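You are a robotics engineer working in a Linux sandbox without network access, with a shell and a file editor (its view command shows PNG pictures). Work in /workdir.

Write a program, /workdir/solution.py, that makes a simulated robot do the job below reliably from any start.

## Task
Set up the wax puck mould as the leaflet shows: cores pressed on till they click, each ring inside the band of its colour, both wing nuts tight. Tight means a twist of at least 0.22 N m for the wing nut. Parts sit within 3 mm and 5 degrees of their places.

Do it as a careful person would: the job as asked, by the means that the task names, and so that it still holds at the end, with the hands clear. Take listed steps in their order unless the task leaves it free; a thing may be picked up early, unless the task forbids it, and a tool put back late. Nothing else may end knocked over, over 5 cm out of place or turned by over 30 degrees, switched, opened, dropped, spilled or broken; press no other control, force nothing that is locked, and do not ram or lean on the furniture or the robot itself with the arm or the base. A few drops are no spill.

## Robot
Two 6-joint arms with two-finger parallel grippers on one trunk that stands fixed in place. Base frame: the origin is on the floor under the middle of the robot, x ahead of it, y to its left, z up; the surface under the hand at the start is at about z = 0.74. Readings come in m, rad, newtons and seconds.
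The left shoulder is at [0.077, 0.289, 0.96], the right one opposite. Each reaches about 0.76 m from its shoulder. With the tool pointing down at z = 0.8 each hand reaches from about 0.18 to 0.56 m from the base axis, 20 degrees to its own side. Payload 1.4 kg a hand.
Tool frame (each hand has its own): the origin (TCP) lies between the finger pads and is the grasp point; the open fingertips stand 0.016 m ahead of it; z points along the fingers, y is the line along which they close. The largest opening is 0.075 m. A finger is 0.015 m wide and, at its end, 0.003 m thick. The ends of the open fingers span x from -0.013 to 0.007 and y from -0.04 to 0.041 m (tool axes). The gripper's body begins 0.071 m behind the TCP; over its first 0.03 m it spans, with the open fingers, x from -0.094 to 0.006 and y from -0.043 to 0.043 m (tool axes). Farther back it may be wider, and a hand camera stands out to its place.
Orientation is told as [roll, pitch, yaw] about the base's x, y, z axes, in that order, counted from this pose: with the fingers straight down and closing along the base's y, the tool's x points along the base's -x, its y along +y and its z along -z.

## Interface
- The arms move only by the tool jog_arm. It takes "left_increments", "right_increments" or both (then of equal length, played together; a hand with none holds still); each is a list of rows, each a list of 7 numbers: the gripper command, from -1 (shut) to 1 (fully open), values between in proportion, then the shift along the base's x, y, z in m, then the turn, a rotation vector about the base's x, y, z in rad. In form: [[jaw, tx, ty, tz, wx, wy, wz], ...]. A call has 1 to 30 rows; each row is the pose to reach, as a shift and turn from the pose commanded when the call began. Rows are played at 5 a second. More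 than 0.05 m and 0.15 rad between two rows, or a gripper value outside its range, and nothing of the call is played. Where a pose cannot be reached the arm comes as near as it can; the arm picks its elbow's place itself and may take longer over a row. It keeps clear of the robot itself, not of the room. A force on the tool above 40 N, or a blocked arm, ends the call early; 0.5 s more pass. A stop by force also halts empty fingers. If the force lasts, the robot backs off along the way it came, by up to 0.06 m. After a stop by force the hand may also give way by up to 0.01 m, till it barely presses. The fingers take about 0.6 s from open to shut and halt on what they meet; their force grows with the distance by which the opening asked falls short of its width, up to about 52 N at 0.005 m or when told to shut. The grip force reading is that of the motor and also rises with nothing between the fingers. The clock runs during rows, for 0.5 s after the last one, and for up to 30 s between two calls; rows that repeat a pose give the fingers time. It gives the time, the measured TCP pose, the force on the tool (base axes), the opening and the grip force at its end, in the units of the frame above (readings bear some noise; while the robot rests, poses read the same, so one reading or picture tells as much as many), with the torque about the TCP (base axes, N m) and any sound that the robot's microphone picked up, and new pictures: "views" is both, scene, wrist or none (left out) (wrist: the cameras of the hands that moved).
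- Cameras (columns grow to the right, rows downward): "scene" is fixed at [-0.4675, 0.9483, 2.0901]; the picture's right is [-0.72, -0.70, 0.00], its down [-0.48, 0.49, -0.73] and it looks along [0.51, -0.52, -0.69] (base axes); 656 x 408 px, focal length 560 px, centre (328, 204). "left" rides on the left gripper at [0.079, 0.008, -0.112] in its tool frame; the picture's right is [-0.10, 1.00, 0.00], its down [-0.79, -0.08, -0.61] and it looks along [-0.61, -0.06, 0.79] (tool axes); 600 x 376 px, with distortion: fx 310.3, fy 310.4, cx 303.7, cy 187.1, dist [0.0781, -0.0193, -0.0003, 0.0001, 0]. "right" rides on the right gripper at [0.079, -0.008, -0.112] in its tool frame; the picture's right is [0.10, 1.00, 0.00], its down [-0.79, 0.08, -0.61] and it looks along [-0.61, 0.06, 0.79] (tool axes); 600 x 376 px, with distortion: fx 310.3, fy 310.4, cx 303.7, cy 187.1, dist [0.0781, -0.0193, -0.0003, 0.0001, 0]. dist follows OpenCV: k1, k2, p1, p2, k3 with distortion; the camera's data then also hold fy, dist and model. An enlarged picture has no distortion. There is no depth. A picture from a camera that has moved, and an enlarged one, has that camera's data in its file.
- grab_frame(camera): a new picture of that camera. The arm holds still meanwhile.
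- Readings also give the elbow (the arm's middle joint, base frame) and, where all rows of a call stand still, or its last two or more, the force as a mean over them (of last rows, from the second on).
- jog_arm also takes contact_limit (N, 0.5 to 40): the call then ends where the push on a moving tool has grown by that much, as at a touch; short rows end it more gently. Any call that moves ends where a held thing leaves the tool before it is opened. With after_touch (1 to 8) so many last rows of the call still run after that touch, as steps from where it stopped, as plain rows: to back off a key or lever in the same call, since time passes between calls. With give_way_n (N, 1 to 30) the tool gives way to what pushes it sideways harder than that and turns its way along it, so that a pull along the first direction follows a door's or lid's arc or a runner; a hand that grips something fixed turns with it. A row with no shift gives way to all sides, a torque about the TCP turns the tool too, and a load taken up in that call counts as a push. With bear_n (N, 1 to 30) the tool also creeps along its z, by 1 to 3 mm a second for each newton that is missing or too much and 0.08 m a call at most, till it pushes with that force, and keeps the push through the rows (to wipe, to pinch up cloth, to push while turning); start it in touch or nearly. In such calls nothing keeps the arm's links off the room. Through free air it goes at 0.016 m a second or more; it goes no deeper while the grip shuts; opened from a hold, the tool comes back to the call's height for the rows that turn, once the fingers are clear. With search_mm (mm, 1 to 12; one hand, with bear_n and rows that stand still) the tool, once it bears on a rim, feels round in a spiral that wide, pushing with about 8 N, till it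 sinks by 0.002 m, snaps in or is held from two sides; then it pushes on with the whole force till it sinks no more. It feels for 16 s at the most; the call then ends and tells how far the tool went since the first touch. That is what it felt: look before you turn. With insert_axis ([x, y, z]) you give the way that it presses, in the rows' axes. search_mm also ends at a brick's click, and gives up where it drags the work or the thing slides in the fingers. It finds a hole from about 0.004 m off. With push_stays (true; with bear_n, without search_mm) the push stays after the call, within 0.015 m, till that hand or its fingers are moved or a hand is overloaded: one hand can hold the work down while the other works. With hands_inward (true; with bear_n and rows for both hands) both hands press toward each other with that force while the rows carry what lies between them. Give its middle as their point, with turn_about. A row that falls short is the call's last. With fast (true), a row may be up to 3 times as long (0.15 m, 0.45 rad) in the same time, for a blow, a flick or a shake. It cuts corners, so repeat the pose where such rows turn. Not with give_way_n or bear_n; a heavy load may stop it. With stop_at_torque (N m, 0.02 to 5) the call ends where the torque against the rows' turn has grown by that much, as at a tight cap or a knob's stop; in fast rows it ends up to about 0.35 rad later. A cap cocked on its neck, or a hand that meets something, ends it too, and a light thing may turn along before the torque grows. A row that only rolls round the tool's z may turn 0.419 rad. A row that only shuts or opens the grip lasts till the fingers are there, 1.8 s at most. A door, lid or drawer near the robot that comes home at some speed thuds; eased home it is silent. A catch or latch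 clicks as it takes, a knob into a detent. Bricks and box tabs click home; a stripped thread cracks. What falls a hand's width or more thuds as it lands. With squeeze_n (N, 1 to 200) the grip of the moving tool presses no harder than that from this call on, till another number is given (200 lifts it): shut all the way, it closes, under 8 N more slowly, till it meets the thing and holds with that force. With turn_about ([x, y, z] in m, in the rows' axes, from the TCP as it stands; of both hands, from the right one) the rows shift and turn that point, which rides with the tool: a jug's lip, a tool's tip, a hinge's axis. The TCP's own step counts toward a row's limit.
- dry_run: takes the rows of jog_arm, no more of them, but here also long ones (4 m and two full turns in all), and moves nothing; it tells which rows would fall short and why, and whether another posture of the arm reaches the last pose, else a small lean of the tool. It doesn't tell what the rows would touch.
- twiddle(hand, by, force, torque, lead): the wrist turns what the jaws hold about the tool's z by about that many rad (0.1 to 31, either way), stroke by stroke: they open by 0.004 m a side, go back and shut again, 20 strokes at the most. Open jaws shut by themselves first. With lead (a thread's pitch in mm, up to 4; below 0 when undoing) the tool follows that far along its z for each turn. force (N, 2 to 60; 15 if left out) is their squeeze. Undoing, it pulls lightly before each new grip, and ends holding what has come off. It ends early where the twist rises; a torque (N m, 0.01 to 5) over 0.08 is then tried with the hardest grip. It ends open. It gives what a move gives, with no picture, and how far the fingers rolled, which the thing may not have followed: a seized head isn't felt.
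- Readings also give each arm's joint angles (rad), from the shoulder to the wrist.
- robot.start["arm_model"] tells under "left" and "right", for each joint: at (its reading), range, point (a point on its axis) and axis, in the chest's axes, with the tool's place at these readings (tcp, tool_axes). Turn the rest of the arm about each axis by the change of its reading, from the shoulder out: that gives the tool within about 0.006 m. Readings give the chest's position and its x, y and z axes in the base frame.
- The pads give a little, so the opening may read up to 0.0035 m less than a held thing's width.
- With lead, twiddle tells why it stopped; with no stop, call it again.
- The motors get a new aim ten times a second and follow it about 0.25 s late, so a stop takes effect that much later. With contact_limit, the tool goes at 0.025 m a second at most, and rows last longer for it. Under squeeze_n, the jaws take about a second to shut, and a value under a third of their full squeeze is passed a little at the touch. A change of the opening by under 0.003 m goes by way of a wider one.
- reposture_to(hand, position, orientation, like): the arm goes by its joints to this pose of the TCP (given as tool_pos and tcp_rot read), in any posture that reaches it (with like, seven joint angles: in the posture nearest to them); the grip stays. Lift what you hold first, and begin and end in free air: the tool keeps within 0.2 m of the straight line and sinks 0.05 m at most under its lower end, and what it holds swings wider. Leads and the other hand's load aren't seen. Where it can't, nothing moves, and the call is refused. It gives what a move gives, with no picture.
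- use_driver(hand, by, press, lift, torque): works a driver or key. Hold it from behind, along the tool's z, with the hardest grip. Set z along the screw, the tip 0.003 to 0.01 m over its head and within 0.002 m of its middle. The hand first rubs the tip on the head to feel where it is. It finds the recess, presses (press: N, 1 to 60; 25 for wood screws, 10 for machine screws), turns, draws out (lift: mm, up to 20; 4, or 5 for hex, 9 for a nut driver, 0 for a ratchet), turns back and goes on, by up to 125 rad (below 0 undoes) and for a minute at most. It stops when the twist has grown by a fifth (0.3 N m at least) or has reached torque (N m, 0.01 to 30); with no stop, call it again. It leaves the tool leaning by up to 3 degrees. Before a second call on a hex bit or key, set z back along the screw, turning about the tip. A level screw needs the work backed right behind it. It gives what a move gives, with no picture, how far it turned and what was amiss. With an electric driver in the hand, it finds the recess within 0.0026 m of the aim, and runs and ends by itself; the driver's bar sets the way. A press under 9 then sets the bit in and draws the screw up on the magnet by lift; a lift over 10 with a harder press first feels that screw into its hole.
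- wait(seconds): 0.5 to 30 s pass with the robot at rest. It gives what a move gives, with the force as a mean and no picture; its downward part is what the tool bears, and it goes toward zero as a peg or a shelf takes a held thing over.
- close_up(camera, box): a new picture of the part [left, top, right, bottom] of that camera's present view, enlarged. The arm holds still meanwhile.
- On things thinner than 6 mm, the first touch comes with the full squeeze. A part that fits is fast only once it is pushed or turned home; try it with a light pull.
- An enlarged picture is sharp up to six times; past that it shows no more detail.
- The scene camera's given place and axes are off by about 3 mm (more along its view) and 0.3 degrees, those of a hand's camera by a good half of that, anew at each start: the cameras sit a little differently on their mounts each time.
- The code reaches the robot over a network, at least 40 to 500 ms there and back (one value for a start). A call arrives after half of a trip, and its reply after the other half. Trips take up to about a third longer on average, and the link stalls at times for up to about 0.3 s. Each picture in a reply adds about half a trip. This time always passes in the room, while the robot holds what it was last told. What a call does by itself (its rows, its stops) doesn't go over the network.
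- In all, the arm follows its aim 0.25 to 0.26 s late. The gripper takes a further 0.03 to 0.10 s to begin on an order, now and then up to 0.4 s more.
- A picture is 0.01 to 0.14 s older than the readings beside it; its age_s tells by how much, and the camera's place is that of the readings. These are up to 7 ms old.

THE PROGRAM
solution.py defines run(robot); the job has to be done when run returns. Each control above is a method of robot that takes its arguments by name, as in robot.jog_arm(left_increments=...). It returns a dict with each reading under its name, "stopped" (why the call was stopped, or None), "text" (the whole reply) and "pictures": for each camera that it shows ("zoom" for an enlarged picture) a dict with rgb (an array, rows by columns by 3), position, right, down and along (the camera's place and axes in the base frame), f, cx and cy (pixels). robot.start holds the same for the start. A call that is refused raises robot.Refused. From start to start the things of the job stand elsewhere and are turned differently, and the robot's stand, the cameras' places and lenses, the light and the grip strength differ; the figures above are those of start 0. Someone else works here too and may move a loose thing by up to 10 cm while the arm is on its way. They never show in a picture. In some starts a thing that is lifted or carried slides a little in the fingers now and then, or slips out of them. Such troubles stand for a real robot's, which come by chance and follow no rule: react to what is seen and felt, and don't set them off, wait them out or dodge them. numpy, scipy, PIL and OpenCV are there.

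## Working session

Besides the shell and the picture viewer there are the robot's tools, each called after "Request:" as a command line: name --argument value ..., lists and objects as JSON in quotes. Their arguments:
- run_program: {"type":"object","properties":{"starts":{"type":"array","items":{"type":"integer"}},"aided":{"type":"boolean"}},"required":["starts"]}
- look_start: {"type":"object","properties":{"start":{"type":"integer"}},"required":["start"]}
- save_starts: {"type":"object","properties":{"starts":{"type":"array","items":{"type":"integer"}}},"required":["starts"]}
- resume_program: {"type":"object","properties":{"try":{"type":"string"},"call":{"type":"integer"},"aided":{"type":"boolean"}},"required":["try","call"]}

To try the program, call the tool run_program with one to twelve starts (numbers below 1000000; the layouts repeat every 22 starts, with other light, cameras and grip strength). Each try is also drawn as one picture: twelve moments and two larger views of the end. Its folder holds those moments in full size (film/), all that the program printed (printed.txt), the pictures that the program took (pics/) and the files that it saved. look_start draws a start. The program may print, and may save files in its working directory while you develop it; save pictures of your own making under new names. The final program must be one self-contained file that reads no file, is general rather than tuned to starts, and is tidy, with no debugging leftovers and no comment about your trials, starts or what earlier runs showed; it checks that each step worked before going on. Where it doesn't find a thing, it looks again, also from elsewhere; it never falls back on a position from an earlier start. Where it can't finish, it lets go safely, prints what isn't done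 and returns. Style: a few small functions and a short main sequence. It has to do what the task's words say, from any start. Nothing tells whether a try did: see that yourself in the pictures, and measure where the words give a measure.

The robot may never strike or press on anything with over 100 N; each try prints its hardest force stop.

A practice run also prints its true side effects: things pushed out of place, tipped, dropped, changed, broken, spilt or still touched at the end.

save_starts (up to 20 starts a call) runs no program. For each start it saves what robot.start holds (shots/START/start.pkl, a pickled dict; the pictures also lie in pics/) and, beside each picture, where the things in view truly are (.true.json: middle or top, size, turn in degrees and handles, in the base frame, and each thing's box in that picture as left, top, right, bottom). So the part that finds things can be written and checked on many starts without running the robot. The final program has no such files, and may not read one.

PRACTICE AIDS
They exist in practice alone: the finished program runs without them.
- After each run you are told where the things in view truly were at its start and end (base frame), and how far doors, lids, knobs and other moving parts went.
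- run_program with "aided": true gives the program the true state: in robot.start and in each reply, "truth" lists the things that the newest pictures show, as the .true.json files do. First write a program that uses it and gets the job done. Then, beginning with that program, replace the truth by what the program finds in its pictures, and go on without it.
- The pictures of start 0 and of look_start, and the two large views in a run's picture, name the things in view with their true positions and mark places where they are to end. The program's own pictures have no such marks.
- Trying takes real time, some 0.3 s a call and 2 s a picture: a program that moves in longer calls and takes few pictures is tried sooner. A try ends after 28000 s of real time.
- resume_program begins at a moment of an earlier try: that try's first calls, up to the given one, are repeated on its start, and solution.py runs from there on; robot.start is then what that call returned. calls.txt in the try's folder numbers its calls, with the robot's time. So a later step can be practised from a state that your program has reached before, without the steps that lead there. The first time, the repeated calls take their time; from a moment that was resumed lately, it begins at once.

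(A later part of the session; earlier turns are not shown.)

View /tmp/a.png

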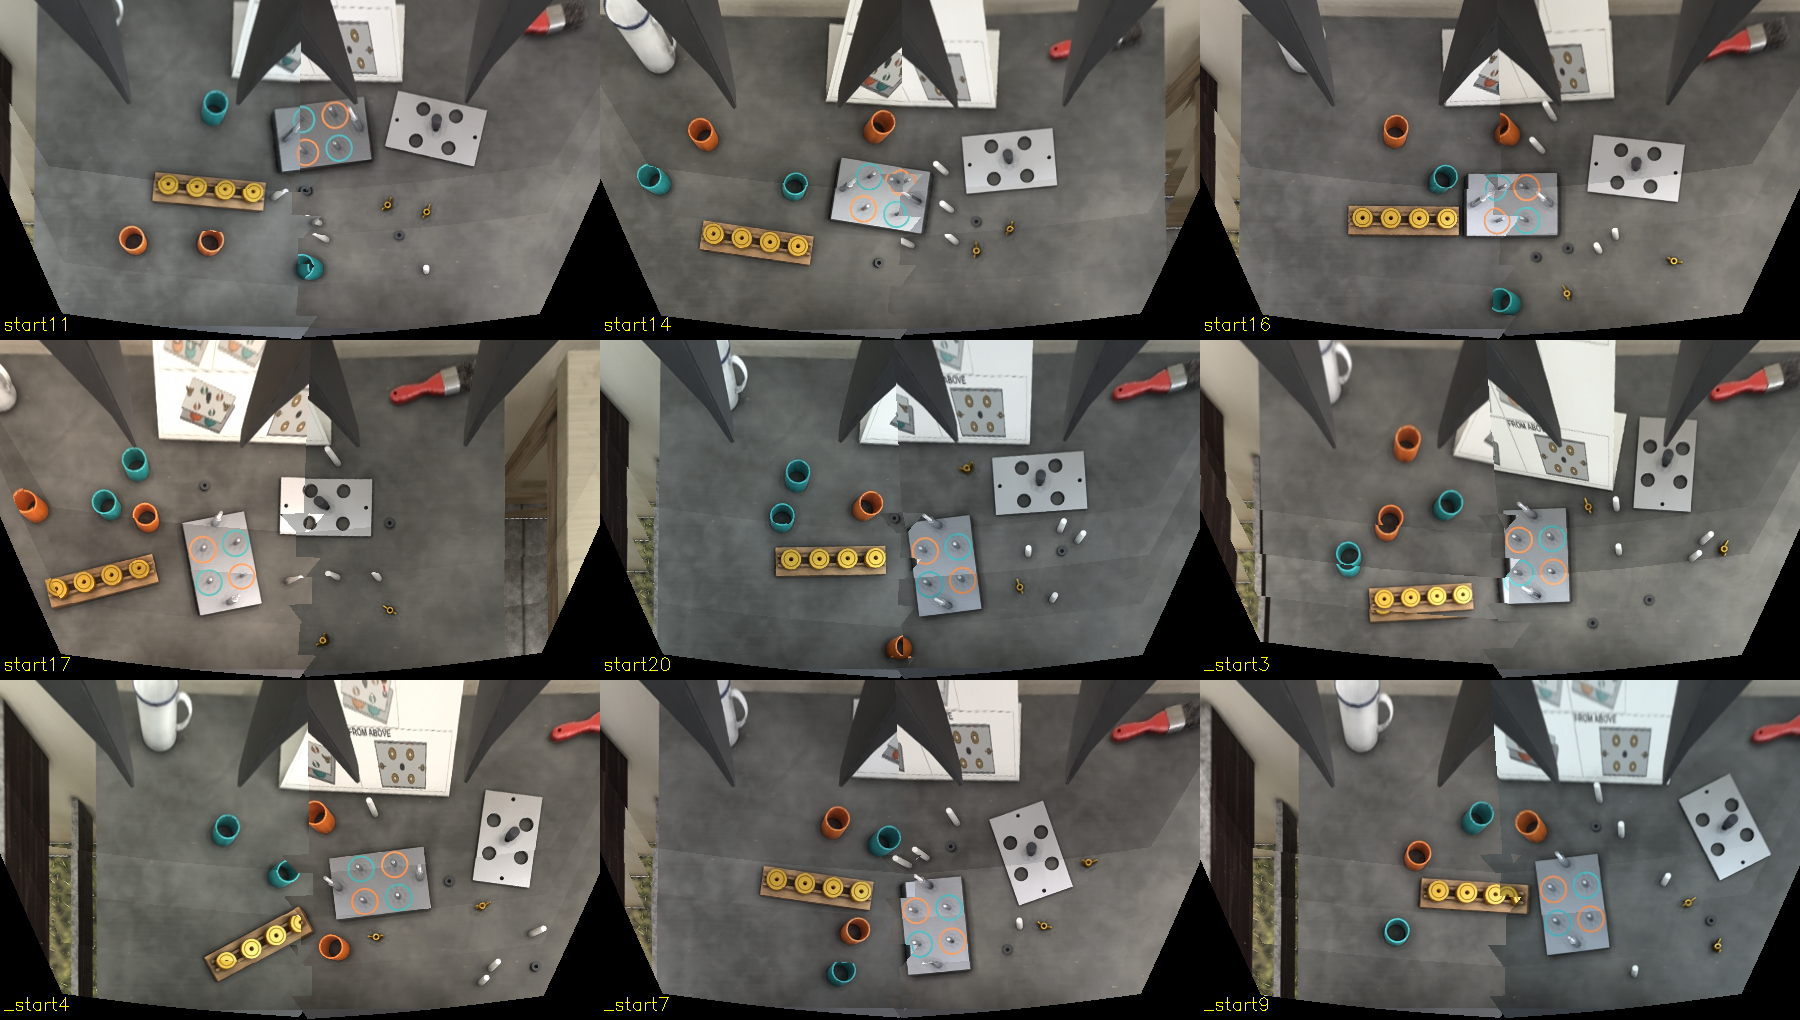

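```bash
cd /workdir; ls; ls src dev old old/src_proto; wc -l src/*.py dev/x_common.py; cat src/a_geo.py src/b_view.py
```

```text
dev
old
pics
runs
shots
solution.py
src
start0
dev:
ba.py
ba2.py
cal.pkl
cal1.py
cal2.py
cal3.py
cal4.py
cal5.py
cal6.py
det.py
dims.py
e1.py
e10.py
e11.py
e12.py
e13.py
e14.py
e15.py
e16.py
e2.py
e3.py
e4.py
e5.py
e6.py
e7.py
e8.py
e9.py
fing.py
fing2.py
lag.py
lib0.py
mk.sh
mont.py
nut.pkl
off.py
stiff.py
t.py
vis0.py
x_common.py

old:
src_proto
x_common.py

old/src_proto:
a_geo.py
b_view.py
c_base.py
c_parts.py
d_arm.py
z_dev.py

src:
a_geo.py
b_view.py
c_parts.py
c_sight.py
d_arm.py
z_dev.py
  129 src/a_geo.py
  118 src/b_view.py
  132 src/c_parts.py
   34 src/c_sight.py
  104 src/d_arm.py
   30 src/z_dev.py
  166 dev/x_common.py
  713 total
"""Sets up the wax puck mould: discs, cores, rings, clamp plate, washers, wing nuts."""
from dataclasses import dataclass
from functools import cached_property
from typing import Callable

import cv2
import numpy as np
from scipy.ndimage import gaussian_filter1d, maximum_filter
from scipy.optimize import least_squares
from scipy.spatial.transform import Rotation

MM = 0.001
TABLE = 0.74
X, Y, Z = np.eye(3)
inv, norm = np.linalg.inv, np.linalg.norm


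class Failed(Exception):
    """A step did not work."""


# ---------------------------------------------------------------- poses (4 x 4, stackable)

def shift(v):
    v = np.asarray(v, float)
    pose = np.tile(np.eye(4), v.shape[:-1] + (1, 1))
    pose[..., :3, 3] = v
    return pose


def turn(axis, angle=1.0):
    v = np.asarray(angle, float)[..., None] * axis
    pose = shift(0 * v)
    pose[..., :3, :3] = Rotation.from_rotvec(v.reshape(-1, 3)).as_matrix().reshape(v.shape + (3,))
    return pose


def place_of(pose):
    return pose[..., :3, 3]


def yaw_of(pose):
    return np.arctan2(-pose[..., 0, 1], pose[..., 1, 1])


def tilt_of(pose):
    return np.arccos(np.clip(pose[..., 2, 2], -1, 1))


def carried(pose, points):
    return points @ pose[..., :3, :3].swapaxes(-1, -2) + pose[..., None, :3, 3]


def nudged(pose, step):
    """The pose shifted by step[:3] and turned about its own origin by step[3:]."""
    return shift(place_of(pose) + step[..., :3]) @ turn(step[..., 3:]) @ shift(-place_of(pose)) @ pose


def step_between(start, end):
    spin = Rotation.from_matrix(end[..., :3, :3] @ start[..., :3, :3].swapaxes(-1, -2))
    return np.concatenate([place_of(end) - place_of(start), spin.as_rotvec()], -1)


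def wrapped(angle, period=2 * np.pi):
    return (angle + period / 2) % period - period / 2


def grid(*axes):
    return np.stack(np.meshgrid(*axes, indexing="ij"), -1).reshape(-1, len(axes))


def spread(half, step):
    return np.arange(-int(half / step), int(half / step) + 1) * step


# ---------------------------------------------------------------- the arms' geometry

AXES = np.array([Z, Y, Y, Y, X, Z])
LINKS = np.array([[.02, 0, 0], [0, 0, .264], [.245, 0, .06], [0, 0, -.074], [0, 0, 0], [-.044, 0, -.1663]])
DOWN = turn(Y, np.pi)
STIFFNESS = np.array([80, 80, 80, 10, 10, 10])
BACKLASH = np.array([.0017, 0, 0, 0, .0004, .0004])


def shoulder(side):
    return np.array([.06, .3 * side, .96])


def tool_pose(side, joints):
    pose = shift(shoulder(side))
    for k in range(6):
        pose = pose @ turn(AXES[k], joints[..., k]) @ shift(LINKS[k])
    return pose @ DOWN


def joints_for(side, pose):
    """The joint angles for a tool pose, and how much farther the wrist could still stretch."""
    flange = shift(-shoulder(side)) @ pose @ DOWN @ shift(-LINKS[5])
    wrist = place_of(flange)
    swing = np.arctan2(wrist[..., 1], wrist[..., 0])
    m = turn(Z, -swing) @ flange
    pitch = np.arctan2(m[..., 0, 2], m[..., 2, 2])
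    out = norm(wrist[..., :2], axis=-1) - LINKS[0, 0] - LINKS[3, 2] * np.sin(pitch)
    up = wrist[..., 2] - LINKS[3, 2] * np.cos(pitch)
    upper, fore, span = norm(LINKS[1]), norm(LINKS[2]), np.hypot(out, up)
    bend = np.arccos(np.clip((span ** 2 - upper ** 2 - fore ** 2) / (2 * upper * fore), -1, 1))
    lift = np.arctan2(out, up) - np.arctan2(fore * np.sin(bend), upper + fore * np.cos(bend))
    elbow = bend - np.arctan2(LINKS[2, 0], LINKS[2, 2])
    return np.stack([swing, lift, elbow, pitch - lift - elbow, -np.arcsin(np.clip(m[..., 1, 2], -1, 1)),
                     np.arctan2(m[..., 1, 0], m[..., 1, 1])], -1), upper + fore - span


# How far off the readings may be: arm mount, joint zeros, sag under gravity.
ERROR_SIZES = np.r_[[.008] * 3, .02, .02, .002, [.03] * 6, .03, .05, .12]


def true_tool_pose(side, joints, error):
    pitches = np.cumsum(joints[..., 1:4], -1)
    levers = np.sin(pitches + [0, 1.33, 0]) * [.42, .25, -.07]
    true = joints + error[6:12]
    true[..., 1:4] += error[12:15] * np.cumsum(levers[..., ::-1], -1)[..., ::-1]
    mount = shift(shoulder(side))
    return nudged(mount, error[:6]) @ inv(mount) @ tool_pose(side, true)


def hand_frame(yaw, lean):
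    """The tool's axes when it faces along yaw, fingertips leaning ahead, and closes level."""
    return turn(Z, yaw) @ turn(Y, -np.asarray(lean)) @ DOWN


# ---------------------------------------------------------------- seeing

class View:
    """A picture with its lens and the camera's pose."""

    def __init__(self, picture):
        self.rgb = picture["rgb"].astype(np.float32)
        self.focal = np.array([picture["f"], picture.get("fy", picture["f"])])
        self.centre = np.array([picture["cx"], picture["cy"]]) - 0.5
        self.lens = picture.get("dist", [0] * 5)
        axes = np.array([picture["right"], picture["down"], picture["along"]]).T
        self.pose = shift(picture["position"]) @ turn(Rotation.from_matrix(axes).as_rotvec())
        self.size = np.array(self.rgb.shape[1::-1])

    def pixels(self, points):
        local = (points - place_of(self.pose)) @ self.pose[:3, :3]
        flat = np.clip(local[..., :2] / np.maximum(local[..., 2:], 1e-4), -9, 9)
        r2 = np.minimum((flat ** 2).sum(-1, keepdims=True), 2)
        k1, k2, p1, p2, k3 = self.lens
        slant = np.array([p2, p1])
        bent = flat * (1 + r2 * (k1 + r2 * (k2 + r2 * k3)) + 2 * (flat @ slant)[..., None]) + r2 * slant
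        return bent * self.focal + self.centre

    def shows(self, points):
        return (abs(self.pixels(points) / self.size - .5) < .5).all(-1)

    def pixel_size(self, point):
        return max((point - place_of(self.pose)) @ self.pose[:3, 2], .02) / self.focal[0]


def sample(image, pixels, outside=np.nan):
    flat = pixels.reshape(-1, 2).astype(np.float32)
    block = np.resize(flat, (len(flat) // 1024 + 1, 1024, 2))
    values = cv2.remap(image, block, None, cv2.INTER_LINEAR, borderValue=(outside,) * 4)
    return values.reshape((-1,) + image.shape[2:])[:len(flat)].reshape(pixels.shape[:-1] + image.shape[2:])


# An outline has a row for each edge point: place, direction, and the change of colour across it (0 if unknown).

def circle(radius, height, count=40, at=(0, 0), inward=(0, 0, 0)):
    angle = np.linspace(0, 2 * np.pi, count, endpoint=False)
    out = np.c_[np.cos(angle), np.sin(angle), 0 * angle]
    return np.c_[out * radius + [*at, height], np.cross(Z, out), np.tile(inward, (count, 1))]


def line(start, end, count, leftward=(0, 0, 0)):
    along = np.subtract(end, start)
    points = start + along * (np.arange(count)[:, None] + .5) / count
    return np.c_[points, np.tile(along / norm(along), (count, 1)), np.tile(leftward, (count, 1))]


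def drawn(view, pose, outline):
    """Where an outline falls in the picture, and the normals to it there."""
    at = view.pixels(carried(pose, outline[:, :3]))
    along = view.pixels(carried(pose, outline[:, :3] + 1e-4 * outline[:, 3:6])) - at
    return at, along[..., ::-1] * [1, -1] / (norm(along, axis=-1, keepdims=True) + 1e-12)


def edge_strength(slope, colour):
    known = norm(colour, axis=-1)
    signed = np.maximum((slope * colour).sum(-1), 0) / np.maximum(known, 1e-6)
    return np.nan_to_num(np.where(known > 0, signed, norm(slope, axis=-1)))


def edge_scores(view, poses, outline, blur, contrast=12):
    """For each pose, how much of the outline lies on edges of the picture, from 0 to 1."""
    soft = cv2.GaussianBlur(view.rgb, (0, 0), blur)
    at, normal = drawn(view, poses, outline)
    across, down = (sample(cv2.Sobel(soft, -1, *d) * (2.5 * blur / 8), at, 0) for d in ((1, 0), (0, 1)))
    strength = edge_strength(across * normal[..., :1] + down * normal[..., 1:], outline[:, 6:])
    askew = norm(across * normal[..., 1:] - down * normal[..., :1], axis=-1)
    strength = np.maximum(strength - askew, 0)
    return (strength / (strength + contrast)).mean(-1)


def nearest_edges(view, pose, outline, reach):
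    """For each point of the outline, the distance (pixels) to the likeliest edge and that edge's weight."""
    at, normal = drawn(view, pose, outline)
    offsets = spread(reach + 4, .5)
    profile = sample(view.rgb, at[:, None] + offsets[:, None] * normal[:, None])
    strength = edge_strength(gaussian_filter1d(profile, 2, axis=1, order=1) * 7, outline[:, None, 6:])
    before, middle, after = strength[:, 4:-6], strength[:, 5:-5], strength[:, 6:-4]
    weight = (middle > before) * (middle >= after) * (before * after > 0) * middle ** 2 / (middle ** 2 + 15 ** 2)
    best = np.arange(len(at)), (weight * middle ** .3 * np.exp(-(offsets[5:-5] / reach) ** 2)).argmax(1)
    fine = (after - before)[best] / np.maximum((2 * middle - before - after)[best], 1e-6) / 4
    return offsets[5:-5][best[1]] + np.clip(fine, -1, 1), weight[best]


def fit_pose(view, pose, outline, doubt, reach, expected=None):
    """Pulls an outline onto the picture's edges: the pose, the share that lies on edges, the information matrix."""
    expected = pose if expected is None else expected
    prior = np.diag(1 / np.square(doubt))
    for reach in np.geomspace(max(reach / view.pixel_size(place_of(pose)), 2), 1.5, 6):
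        offsets, weight = nearest_edges(view, pose, outline, reach)
        at, normal = drawn(view, pose, outline)
        slopes = ((drawn(view, nudged(pose, 1e-5 * np.eye(6)), outline)[0] - at) * normal).sum(-1).T / 1e-5
        step, drift = np.zeros(6), step_between(expected, pose)
        for scale in np.geomspace(reach, reach / 3, 5):
            trust = weight / (1 + ((offsets - slopes @ step) / scale) ** 2) ** 2 / scale ** 2
            information = slopes.T @ (slopes * trust[:, None])
            step = np.linalg.solve(information + prior, slopes.T @ (trust * offsets) - prior @ drift)
        pose = nudged(pose, step)
    return pose, np.mean((abs(offsets - slopes @ step) < 1) * (weight > .2)), information


def locate(view, pose, outline, doubt):
    """Searches around a pose for an outline, then fits it: the pose and the share of it that lies on edges."""
    size = view.pixel_size(place_of(pose))
    step = max(max(doubt[:3]) / 6, 1.5 * size)
    depth = 2 / norm(view.pose[:3, 2] / doubt[:3])
    sight = place_of(pose) - place_of(view.pose)
    cell = grid(spread(2.5 * max(doubt[:3]), step), spread(2.5 * max(doubt[:3]), step), [-depth, 0, depth])
    plane = np.array([X, Y]) if doubt[2] < doubt[0] else view.pose[:3, :2].T
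    steps = cell @ np.vstack([plane, sight / norm(sight)])
    scores = edge_scores(view, shift(steps) @ pose, outline[::2], max(step / size / 1.5, 1))
    best = (scores - .004 * ((steps / doubt[:3]) ** 2).sum(1)).argmax()
    return fit_pose(view, shift(steps[best]) @ pose, outline, doubt, max(1.5 * step, .6 * MM), pose)[:2]
```

```bash
cd /workdir; cat src/c_parts.py src/c_sight.py src/d_arm.py src/z_dev.py
```

```text
# ---------------------------------------------------------------- the things
# A part's origin is the middle of its foot, the base's is the middle of its top.

BASE_TOP = TABLE + .014
PINS = {(.041, .04): "orange", (-.041, -.04): "orange", (.041, -.04): "teal", (-.041, .04): "teal"}
STUDS = [(.098, 0), (-.098, 0)]
DYES = {"orange": np.array([1, -.1, -.9]), "teal": np.array([-1, .5, .5])}
DARKER = -np.ones(3)


def lathed(eye, profile, at=(0, 0), count=64):
    """The silhouette of a turned shape, given as (radius, height) corners in mm."""
    profile, eye = np.array(profile) * MM, eye - [*at, 0]
    around, edges = circle(1, 0, count)[:, :3] @ eye, []
    fronts = [(around - r0) * (z1 - z0) > (eye[2] - z0) * (r1 - r0) for (r0, z0), (r1, z1) in zip(profile, profile[1:])]
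    for corner, before, after in zip(profile[1:], fronts, fronts[1:]):
        edges.append(circle(*corner, count, at)[before != after])
    for (r0, z0), (r1, z1) in zip(profile, profile[1:]):
        if z0 - z1 > 3 * MM:
            half = np.arccos(np.clip((r0 + (r1 - r0) * (eye[2] - z0) / (z1 - z0)) / norm(eye[:2]), -1, 1))
            for out in turn(Z, np.arctan2(eye[1], eye[0]) + np.array([-half, half]))[:, :3, 0]:
                edges.append(line(r0 * out + [*at, z0], r1 * out + [*at, z1], int((z0 - z1) / .0017)))
    return np.vstack(edges)


def band_edges(eye):
    return np.vstack([circle(radius, .0002, 48, at, sign * DYES[colour])
                      for at, colour in PINS.items() for radius, sign in ((.02845, -1), (.03293, 1))])


def disc_edges(eye):
    return np.vstack([circle(.01794, .009, inward=DARKER), circle(.01549, .009, inward=-DARKER),
                      lathed(eye, [(0, 9), (22.7, 9), (23.7, 8), (23.7, 1), (22.7, 0), (0, 0)])])


def core_edges(eye):
    return lathed(eye, [(0, 40), (6, 40), (6.5, 39.3), (7.5, 10), (7.5, .5), (7, 0), (0, 0)])


def ring_edges(eye):
    return lathed(eye, [(24.2, 9), (24.2, 30.2), (25, 31), (27.2, 31), (28, 30.2), (28, .8), (27.2, 0), (0, 0)])


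def plate_edges(eye):
    corners = np.array([[.112, .07, .005], [-.112, .07, .005], [-.112, -.07, .005], [.112, -.07, .005]])
    return np.vstack([line(corners[k - 1], corners[k], 24, -DARKER) for k in range(4)]
                     + [lathed(eye, [(30, .3), (17.37, .3), (17.37, 5), (30, 5)], at, 40) for at in BANDS])


def washer_edges(eye):
    foot = lathed(eye, [(9, 0), (5.1, 0), (4.6, .5), (4.6, 4.5), (11, 4.5), (11, .5), (10.5, 0), (0, 0)])
    return np.vstack([circle(.011, .0045, 64), circle(.0046, .0045, 48), foot[foot[:, 2] < .004]])


def wing_edges(eye, end):
    corners = np.insert([(8, 2.7), (15, 6.3), (18.8, 14.7), (19.1, 16.3), (18.5, 17.9), (17.2, 19), (15.5, 19.25),
                         (13.8, 18.5), (8, 12)], 1, 0, 1) * [end * MM, 0, MM]
    fronts = end * (np.cross(Y, np.diff(corners, axis=0)) * (eye - corners[1:])).sum(1) > 0
    return ([line(a + side * Y, b + side * Y, int(norm(b - a) / MM)) for a, b, front in zip(corners, corners[1:], fronts)
             for side in (.0016, -.0016) if front != (eye[1] / side > 1)]
            + [line(corner - MM * Y, corner + MM * Y, 8) for corner in corners[1:-1][fronts[1:] != fronts[:-1]]])


def nut_edges(eye):
    hub = lathed(eye, [(4.4, 8), (4.4, 10.7), (4.9, 11.2), (7.5, 11.2), (8, 10.7), (8, .5), (7.5, 0), (0, 0)])
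    return np.vstack([hub[abs(hub[:, 1]) > .002], *wing_edges(eye, 1), *wing_edges(eye, -1)])


def stud_edges(eye):
    """The top of a stud, with the origin in the middle of its end."""
    return np.vstack([circle(.00296, 0), lathed(eye, [(2.96, 0), (3.9, -1), (3.9, -11)], count=40)])


def finger_edges():
    """The silhouette of the open fingers in their own hand's camera (tool frame)."""
    chains = ([(-51.3, 39.5, -38), (-30.8, 38.5, -12), (-11.8, 37.5, 9)], [(7, 37.6, 17.9), (7, 38.6, 17.9)],
              [(7, 39.9, 9), (7, 43.4, -12), (7, 48.9, -26), (7, 59.1, -50)])
    return np.vstack([line(*(np.array(ends) * [MM, side * MM, MM]), 10, -side * DARKER)
                      for side in (1, -1) for chain in chains for ends in zip(chain, chain[1:])])


@dataclass(eq=False)
class Kind:
    """A sort of thing."""
    name: str
    edges: Callable                # its outline as seen from a given point
    marks: list                    # circles (tint, radius, height, weight, middle) on which it shows or lacks a tint
    radius: float
    height: float
    width: float = 0               # between the pads
    tips: float = 0                # height of the fingertips over its foot
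    seat: float = 0                # height of its place over the base
    entry: float = 0               # height over that place at which it meets what guides it
    weight: float = 0
    foot: float = TABLE
    oblong: bool = False
    bulk: list = None              # upright cylinders (x, y, radius, top) that enclose it

    def outline(self, view, pose):
        return self.edges(place_of(inv(pose) @ view.pose))


def marks(tint, *circles, at=((0, 0),)):
    return [(tint, radius * MM, height * MM, weight, middle) for radius, height, weight in circles for middle in at]


def slab(top):
    return [(x, y, .05, top) for x in (-.077, 0, .077) for y in (-.037, .037)]


BASE = Kind("base", band_edges,
            [m for at, tint in PINS.items() for m in marks(tint, (30.7, 0, .4), (20, 0, -.2), (39, 0, -.2), at=[at])],
            .13, 0, foot=BASE_TOP, oblong=True,
            bulk=slab(0) + [(*at, .004, .019) for at in PINS] + [(*at, .008, .053) for at in STUDS])
DISC = Kind("disc", disc_edges, marks("brass", (21, 9, .5), (11, 9, .5), (33, 7, -.7)),
            .024, .009, width=.047, tips=.0015, entry=.019, weight=1.3, foot=TABLE + .018)
CORE = Kind("core", core_edges, marks("light", (3, 40, .4), (3, 23, .4), (3, 8, .4), (30, 20, -1.2)),
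            .0075, .04, width=.0145, tips=.014, seat=.009, entry=.01)
RINGS = {tint: Kind(f"{tint} ring", ring_edges, marks(tint, (26, 30, .5), (26, 8, .5), (48, 15, -1)),
                    .028, .031, width=.056, tips=.011, entry=.009) for tint in DYES}
PLATE = Kind("clamp plate", plate_edges,
             marks("light", (25, 5, .2), (11, 5, -.4), at=PINS) + marks("light", (10, 5, .2), at=grid([-.098, .098], [-.055, .055])),
             .13, .033, width=.024, tips=.011, seat=.031, entry=.022, weight=4, oblong=True,
             bulk=slab(.005) + [(0, 0, .012, .033)])
WASHER = Kind("washer", washer_edges, marks("light", (2.5, 4, -1), (11, 2, -1), (21, 2, 2)),
              .011, .005, width=.022, tips=.0005, seat=.036, entry=.017)
NUT = Kind("wing nut", nut_edges,
           marks("brass", (6, 10, .6), (27, 10, -1)) + marks("brass", (1, 14, .3), at=[(-.014, 0), (.014, 0)]),
           .019, .02, width=.016, tips=.003, seat=.0485, entry=.0045, oblong=True)
PARTS = {DISC: 4, CORE: 4, RINGS["orange"]: 2, RINGS["teal"]: 2, PLATE: 1, WASHER: 2, NUT: 2}


def tints(view):
    """Maps of how brassy, orange, teal and light the picture is, with its colour cast taken out."""
    soft = cv2.GaussianBlur(view.rgb, (0, 0), 1) + 5
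    hue, saturation, value = cv2.split(cv2.cvtColor(soft / np.median(soft[::4, ::4], (0, 1)), cv2.COLOR_RGB2HSV))

    def near(middle, width, least):
        return np.exp(-((hue - middle) / width) ** 4) * np.clip((saturation - least) / .15, 0, 1)
    return {"brass": near(45, 11, .35), "orange": near(19, 13, .2), "teal": near(180, 25, .15), "light": np.log(value)}


def likely_places(view, kind, count):
    """The poses on the table at which the picture's colours best suit a kind of thing, with their scores."""
    cell = 2 * MM if kind.radius < .1 else 4 * MM
    table = grid(np.arange(.16, .84, .02), spread(.76, .02), [kind.foot])
    table = table[view.shows(table)]
    if not len(table):
        return []
    xs, ys = (np.arange(low - .02, high + .02, cell) for low, high in zip(table.min(0)[:2], table.max(0)))
    cells = grid(xs, ys, [kind.foot]).reshape(len(xs), len(ys), 3)
    maps = tints(view)
    layers = {(tint, height): sample(maps[tint], view.pixels(cells + height * Z), 0)
              for tint, _, height, _, _ in kind.marks}
    yaws = np.arange(0, np.pi, 2 * cell / kind.radius) if kind.oblong else [0]
    scores = np.zeros((len(yaws), len(xs), len(ys)), np.float32)
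    for score, yaw in zip(scores, yaws):
        for tint, radius, height, weight, at in kind.marks:
            for step in np.rint(carried(turn(Z, yaw), circle(radius, 0, 12, at)[:, :3]) / cell).astype(int):
                score += weight / 12 * np.roll(layers[tint, height], -step[:2], (0, 1))
    best = scores.max(0) * view.shows(cells + kind.height / 2 * Z)
    peaks = np.argwhere((best > .25) & (best == maximum_filter(best, int(.03 / cell))))
    peaks = sorted(map(tuple, peaks), key=lambda peak: -best[peak])[:count]
    return [(best[peak], shift(cells[peak]) @ turn(Z, yaws[scores[(...,) + peak].argmax()])) for peak in peaks]


# ---------------------------------------------------------------- one arm

class Arm:
    """Moves one arm to true poses, by a model of how its readings are off."""

    def __init__(self, robot, name):
        self.robot, self.name, self.side = robot, name, 1 if name == "left" else -1
        self.reply, self.lash = robot.start, np.zeros(6)
        self.error = np.zeros(len(ERROR_SIZES))
        self.joints = joints_for(self.side, self.reading())[0]
        self.whole = View(robot.start["pictures"][name])
        self.mount = inv(self.reading()) @ self.whole.pose
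        self.mounts_read = [self.mount]
        self.opening, self.aim = .075, None

    def read(self, what):
        return np.array(self.reply[f"{self.name}_{what}"])

    def reading(self):
        spin = Rotation.from_euler("xyz", self.read("tcp_rot")).as_rotvec()
        return shift(self.read("tool_pos")) @ turn(spin) @ DOWN

    @property
    def pose(self):
        return true_tool_pose(self.side, self.joints + self.lash, self.error)

    def joints_to(self, pose):
        aim = pose
        for _ in range(4):
            joints, slack = joints_for(self.side, aim)
            aim = pose @ inv(true_tool_pose(self.side, joints, self.error)) @ tool_pose(self.side, joints)
        return joints, slack

    def play(self, path, touching=False, **options):
        """Plays rows of joint angles. Out of touch, the next call makes up for what these fell short."""
        jaw = float(np.clip(self.opening / .0375 - 1, -1, 1))
        for k in range(0, len(path), 30):
            start = tool_pose(self.side, self.joints if self.aim is None else self.aim)
            rows = step_between(start, tool_pose(self.side, path[k:k + 30])).tolist()
            self.reply = self.robot.jog_arm(**{f"{self.name}_increments": [[jaw, *row] for row in rows]}, **options)
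            before, self.joints = self.joints, joints_for(self.side, self.reading())[0]
            self.lash = np.clip(self.lash + before - self.joints, -BACKLASH, BACKLASH)
            self.aim = None if self.reply["stopped"] else path[k:k + 30][-1]
            if self.aim is None:
                break
        if not touching:
            self.aim = None

    def way(self, stations, pace):
        """Rows from the present aim through these joint angles."""
        rows = [self.joints if self.aim is None else self.aim]
        for end in stations:
            path = tool_pose(self.side, np.linspace(rows[-1], end, 11))
            steps = step_between(path[:-1], path[1:]) * 10
            count = int(max(norm(steps[:, :3], axis=1).max() / pace, norm(steps[:, 3:], axis=1).max() / .13)) + 1
            rows += list(np.linspace(rows[-1], end, count + 1)[1:])
        return np.array(rows[1:])

    def station(self, pose):
        end = self.joints_to(pose)[0]
        return end - np.clip(self.lash + 3 * (self.joints + self.lash - end), -BACKLASH, BACKLASH)

    def go(self, *poses, pace=.03, **options):
        self.play(self.way([self.station(pose) for pose in poses], pace), **options)

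    def settle(self, pose, tolerance=.7 * MM, pace=.02, tries=4):
        for _ in range(tries):
            miss = step_between(self.pose, pose)
            if norm(miss[:2]) < tolerance and abs(miss[2]) < 3 * tolerance and norm(miss[3:]) < .02:
                break
            self.go(pose, pace=pace)

    def strain(self, force, torque=(0, 0, 0), at=np.eye(4)):
        """How far each soft joint's aim must lie beyond it for a point on the tool to push so."""
        poses = tool_pose(self.side, self.joints + 1e-5 * np.eye(7, 6)) @ at
        return step_between(poses[6], poses[:6]) / 1e-5 @ np.r_[force, torque] / STIFFNESS

    def grip(self, opening, squeeze=200):
        self.opening = opening
        self.play(np.array([self.joints if self.aim is None else self.aim] * 2), True, squeeze_n=squeeze)
        return float(self.read("finger_gap"))

    def look(self, point=None, radius=None):
        """A picture from the hand's camera, enlarged around a point if one is given; it also sharpens the reading."""
        if point is None:
            view = View(self.robot.grab_frame(camera=self.name)["pictures"][self.name])
        else:
            self.whole.pose = self.pose @ self.mount
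            view = enlarged(self.robot, self.name, self.whole, point, radius)
        self.mounts_read.append(inv(self.reading()) @ view.pose)
        first = self.mounts_read[0]
        usual = nudged(first, np.median(step_between(first, np.array(self.mounts_read)), 0))
        self.joints = joints_for(self.side, view.pose @ inv(usual))[0]
        view.pose = self.pose @ self.mount
        return view


def enlarged(robot, camera, whole, point, radius):
    half = np.clip(radius / whole.pixel_size(point) / whole.size[1], 1 / 12, 1 / 2) * whole.size
    middle = np.clip(whole.pixels(point), half, whole.size - half)
    box = [int(round(v)) for v in (*(middle - half), *(middle + half))]
    return View(robot.close_up(camera=camera, box=box)["pictures"]["zoom"])

# ---- development only
import pickle, time
np.set_printoptions(precision=4,suppress=True,linewidth=200)
class Logged:
    def __init__(s,robot):
        s._r=robot; s.start=robot.start; s.Refused=robot.Refused; s.LOG=[]; s._log('start',{},robot.start); s.truth=robot.start.get('truth')
    def _log(s,name,kw,rep):
        d={k:v for k,v in rep.items() if k!='pictures'}
        if rep.get('pictures'): d['pics']={c:{**p,'rgb':cv2.imencode('.png',p['rgb'],[cv2.IMWRITE_PNG_COMPRESSION,1])[1]} for c,p in rep['pictures'].items()}
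        if rep.get('truth'): s.truth=rep['truth']
        s.LOG.append((name,kw,d))
    def note(s,**kw): s.LOG[-1][2].setdefault('note',{}).update(kw)
    def save(s): pickle.dump(s.LOG,open('log.pkl','wb'))
    def __getattr__(s,name):
        def f(**kw):
            rep=getattr(s._r,name)(**kw); s._log(name,kw,rep)
            if rep.get('stopped'): print('  #%d stopped:'%(len(s.LOG)-1),rep['stopped'])
            for k in rep:
                if 'sound' in k or 'heard' in k: print('  #%d'%(len(s.LOG)-1),k,rep[k])
            return rep
        return f
_look=Arm.look
def _look2(self,*a,**k):
    v=_look(self,*a,**k); self.robot.note(pose=v.pose.copy(),tool=self.pose,arm=self.name,joints=self.joints,error=self.error.copy(),args=a); return v
Arm.look=_look2
import builtins
_dbg=open('debug.txt','w',buffering=1)
def say(*a,**k): builtins.print(*a,**k); print(*a,**k)
def print(*a,**k): builtins.print(*a,**k,file=_dbg)
```

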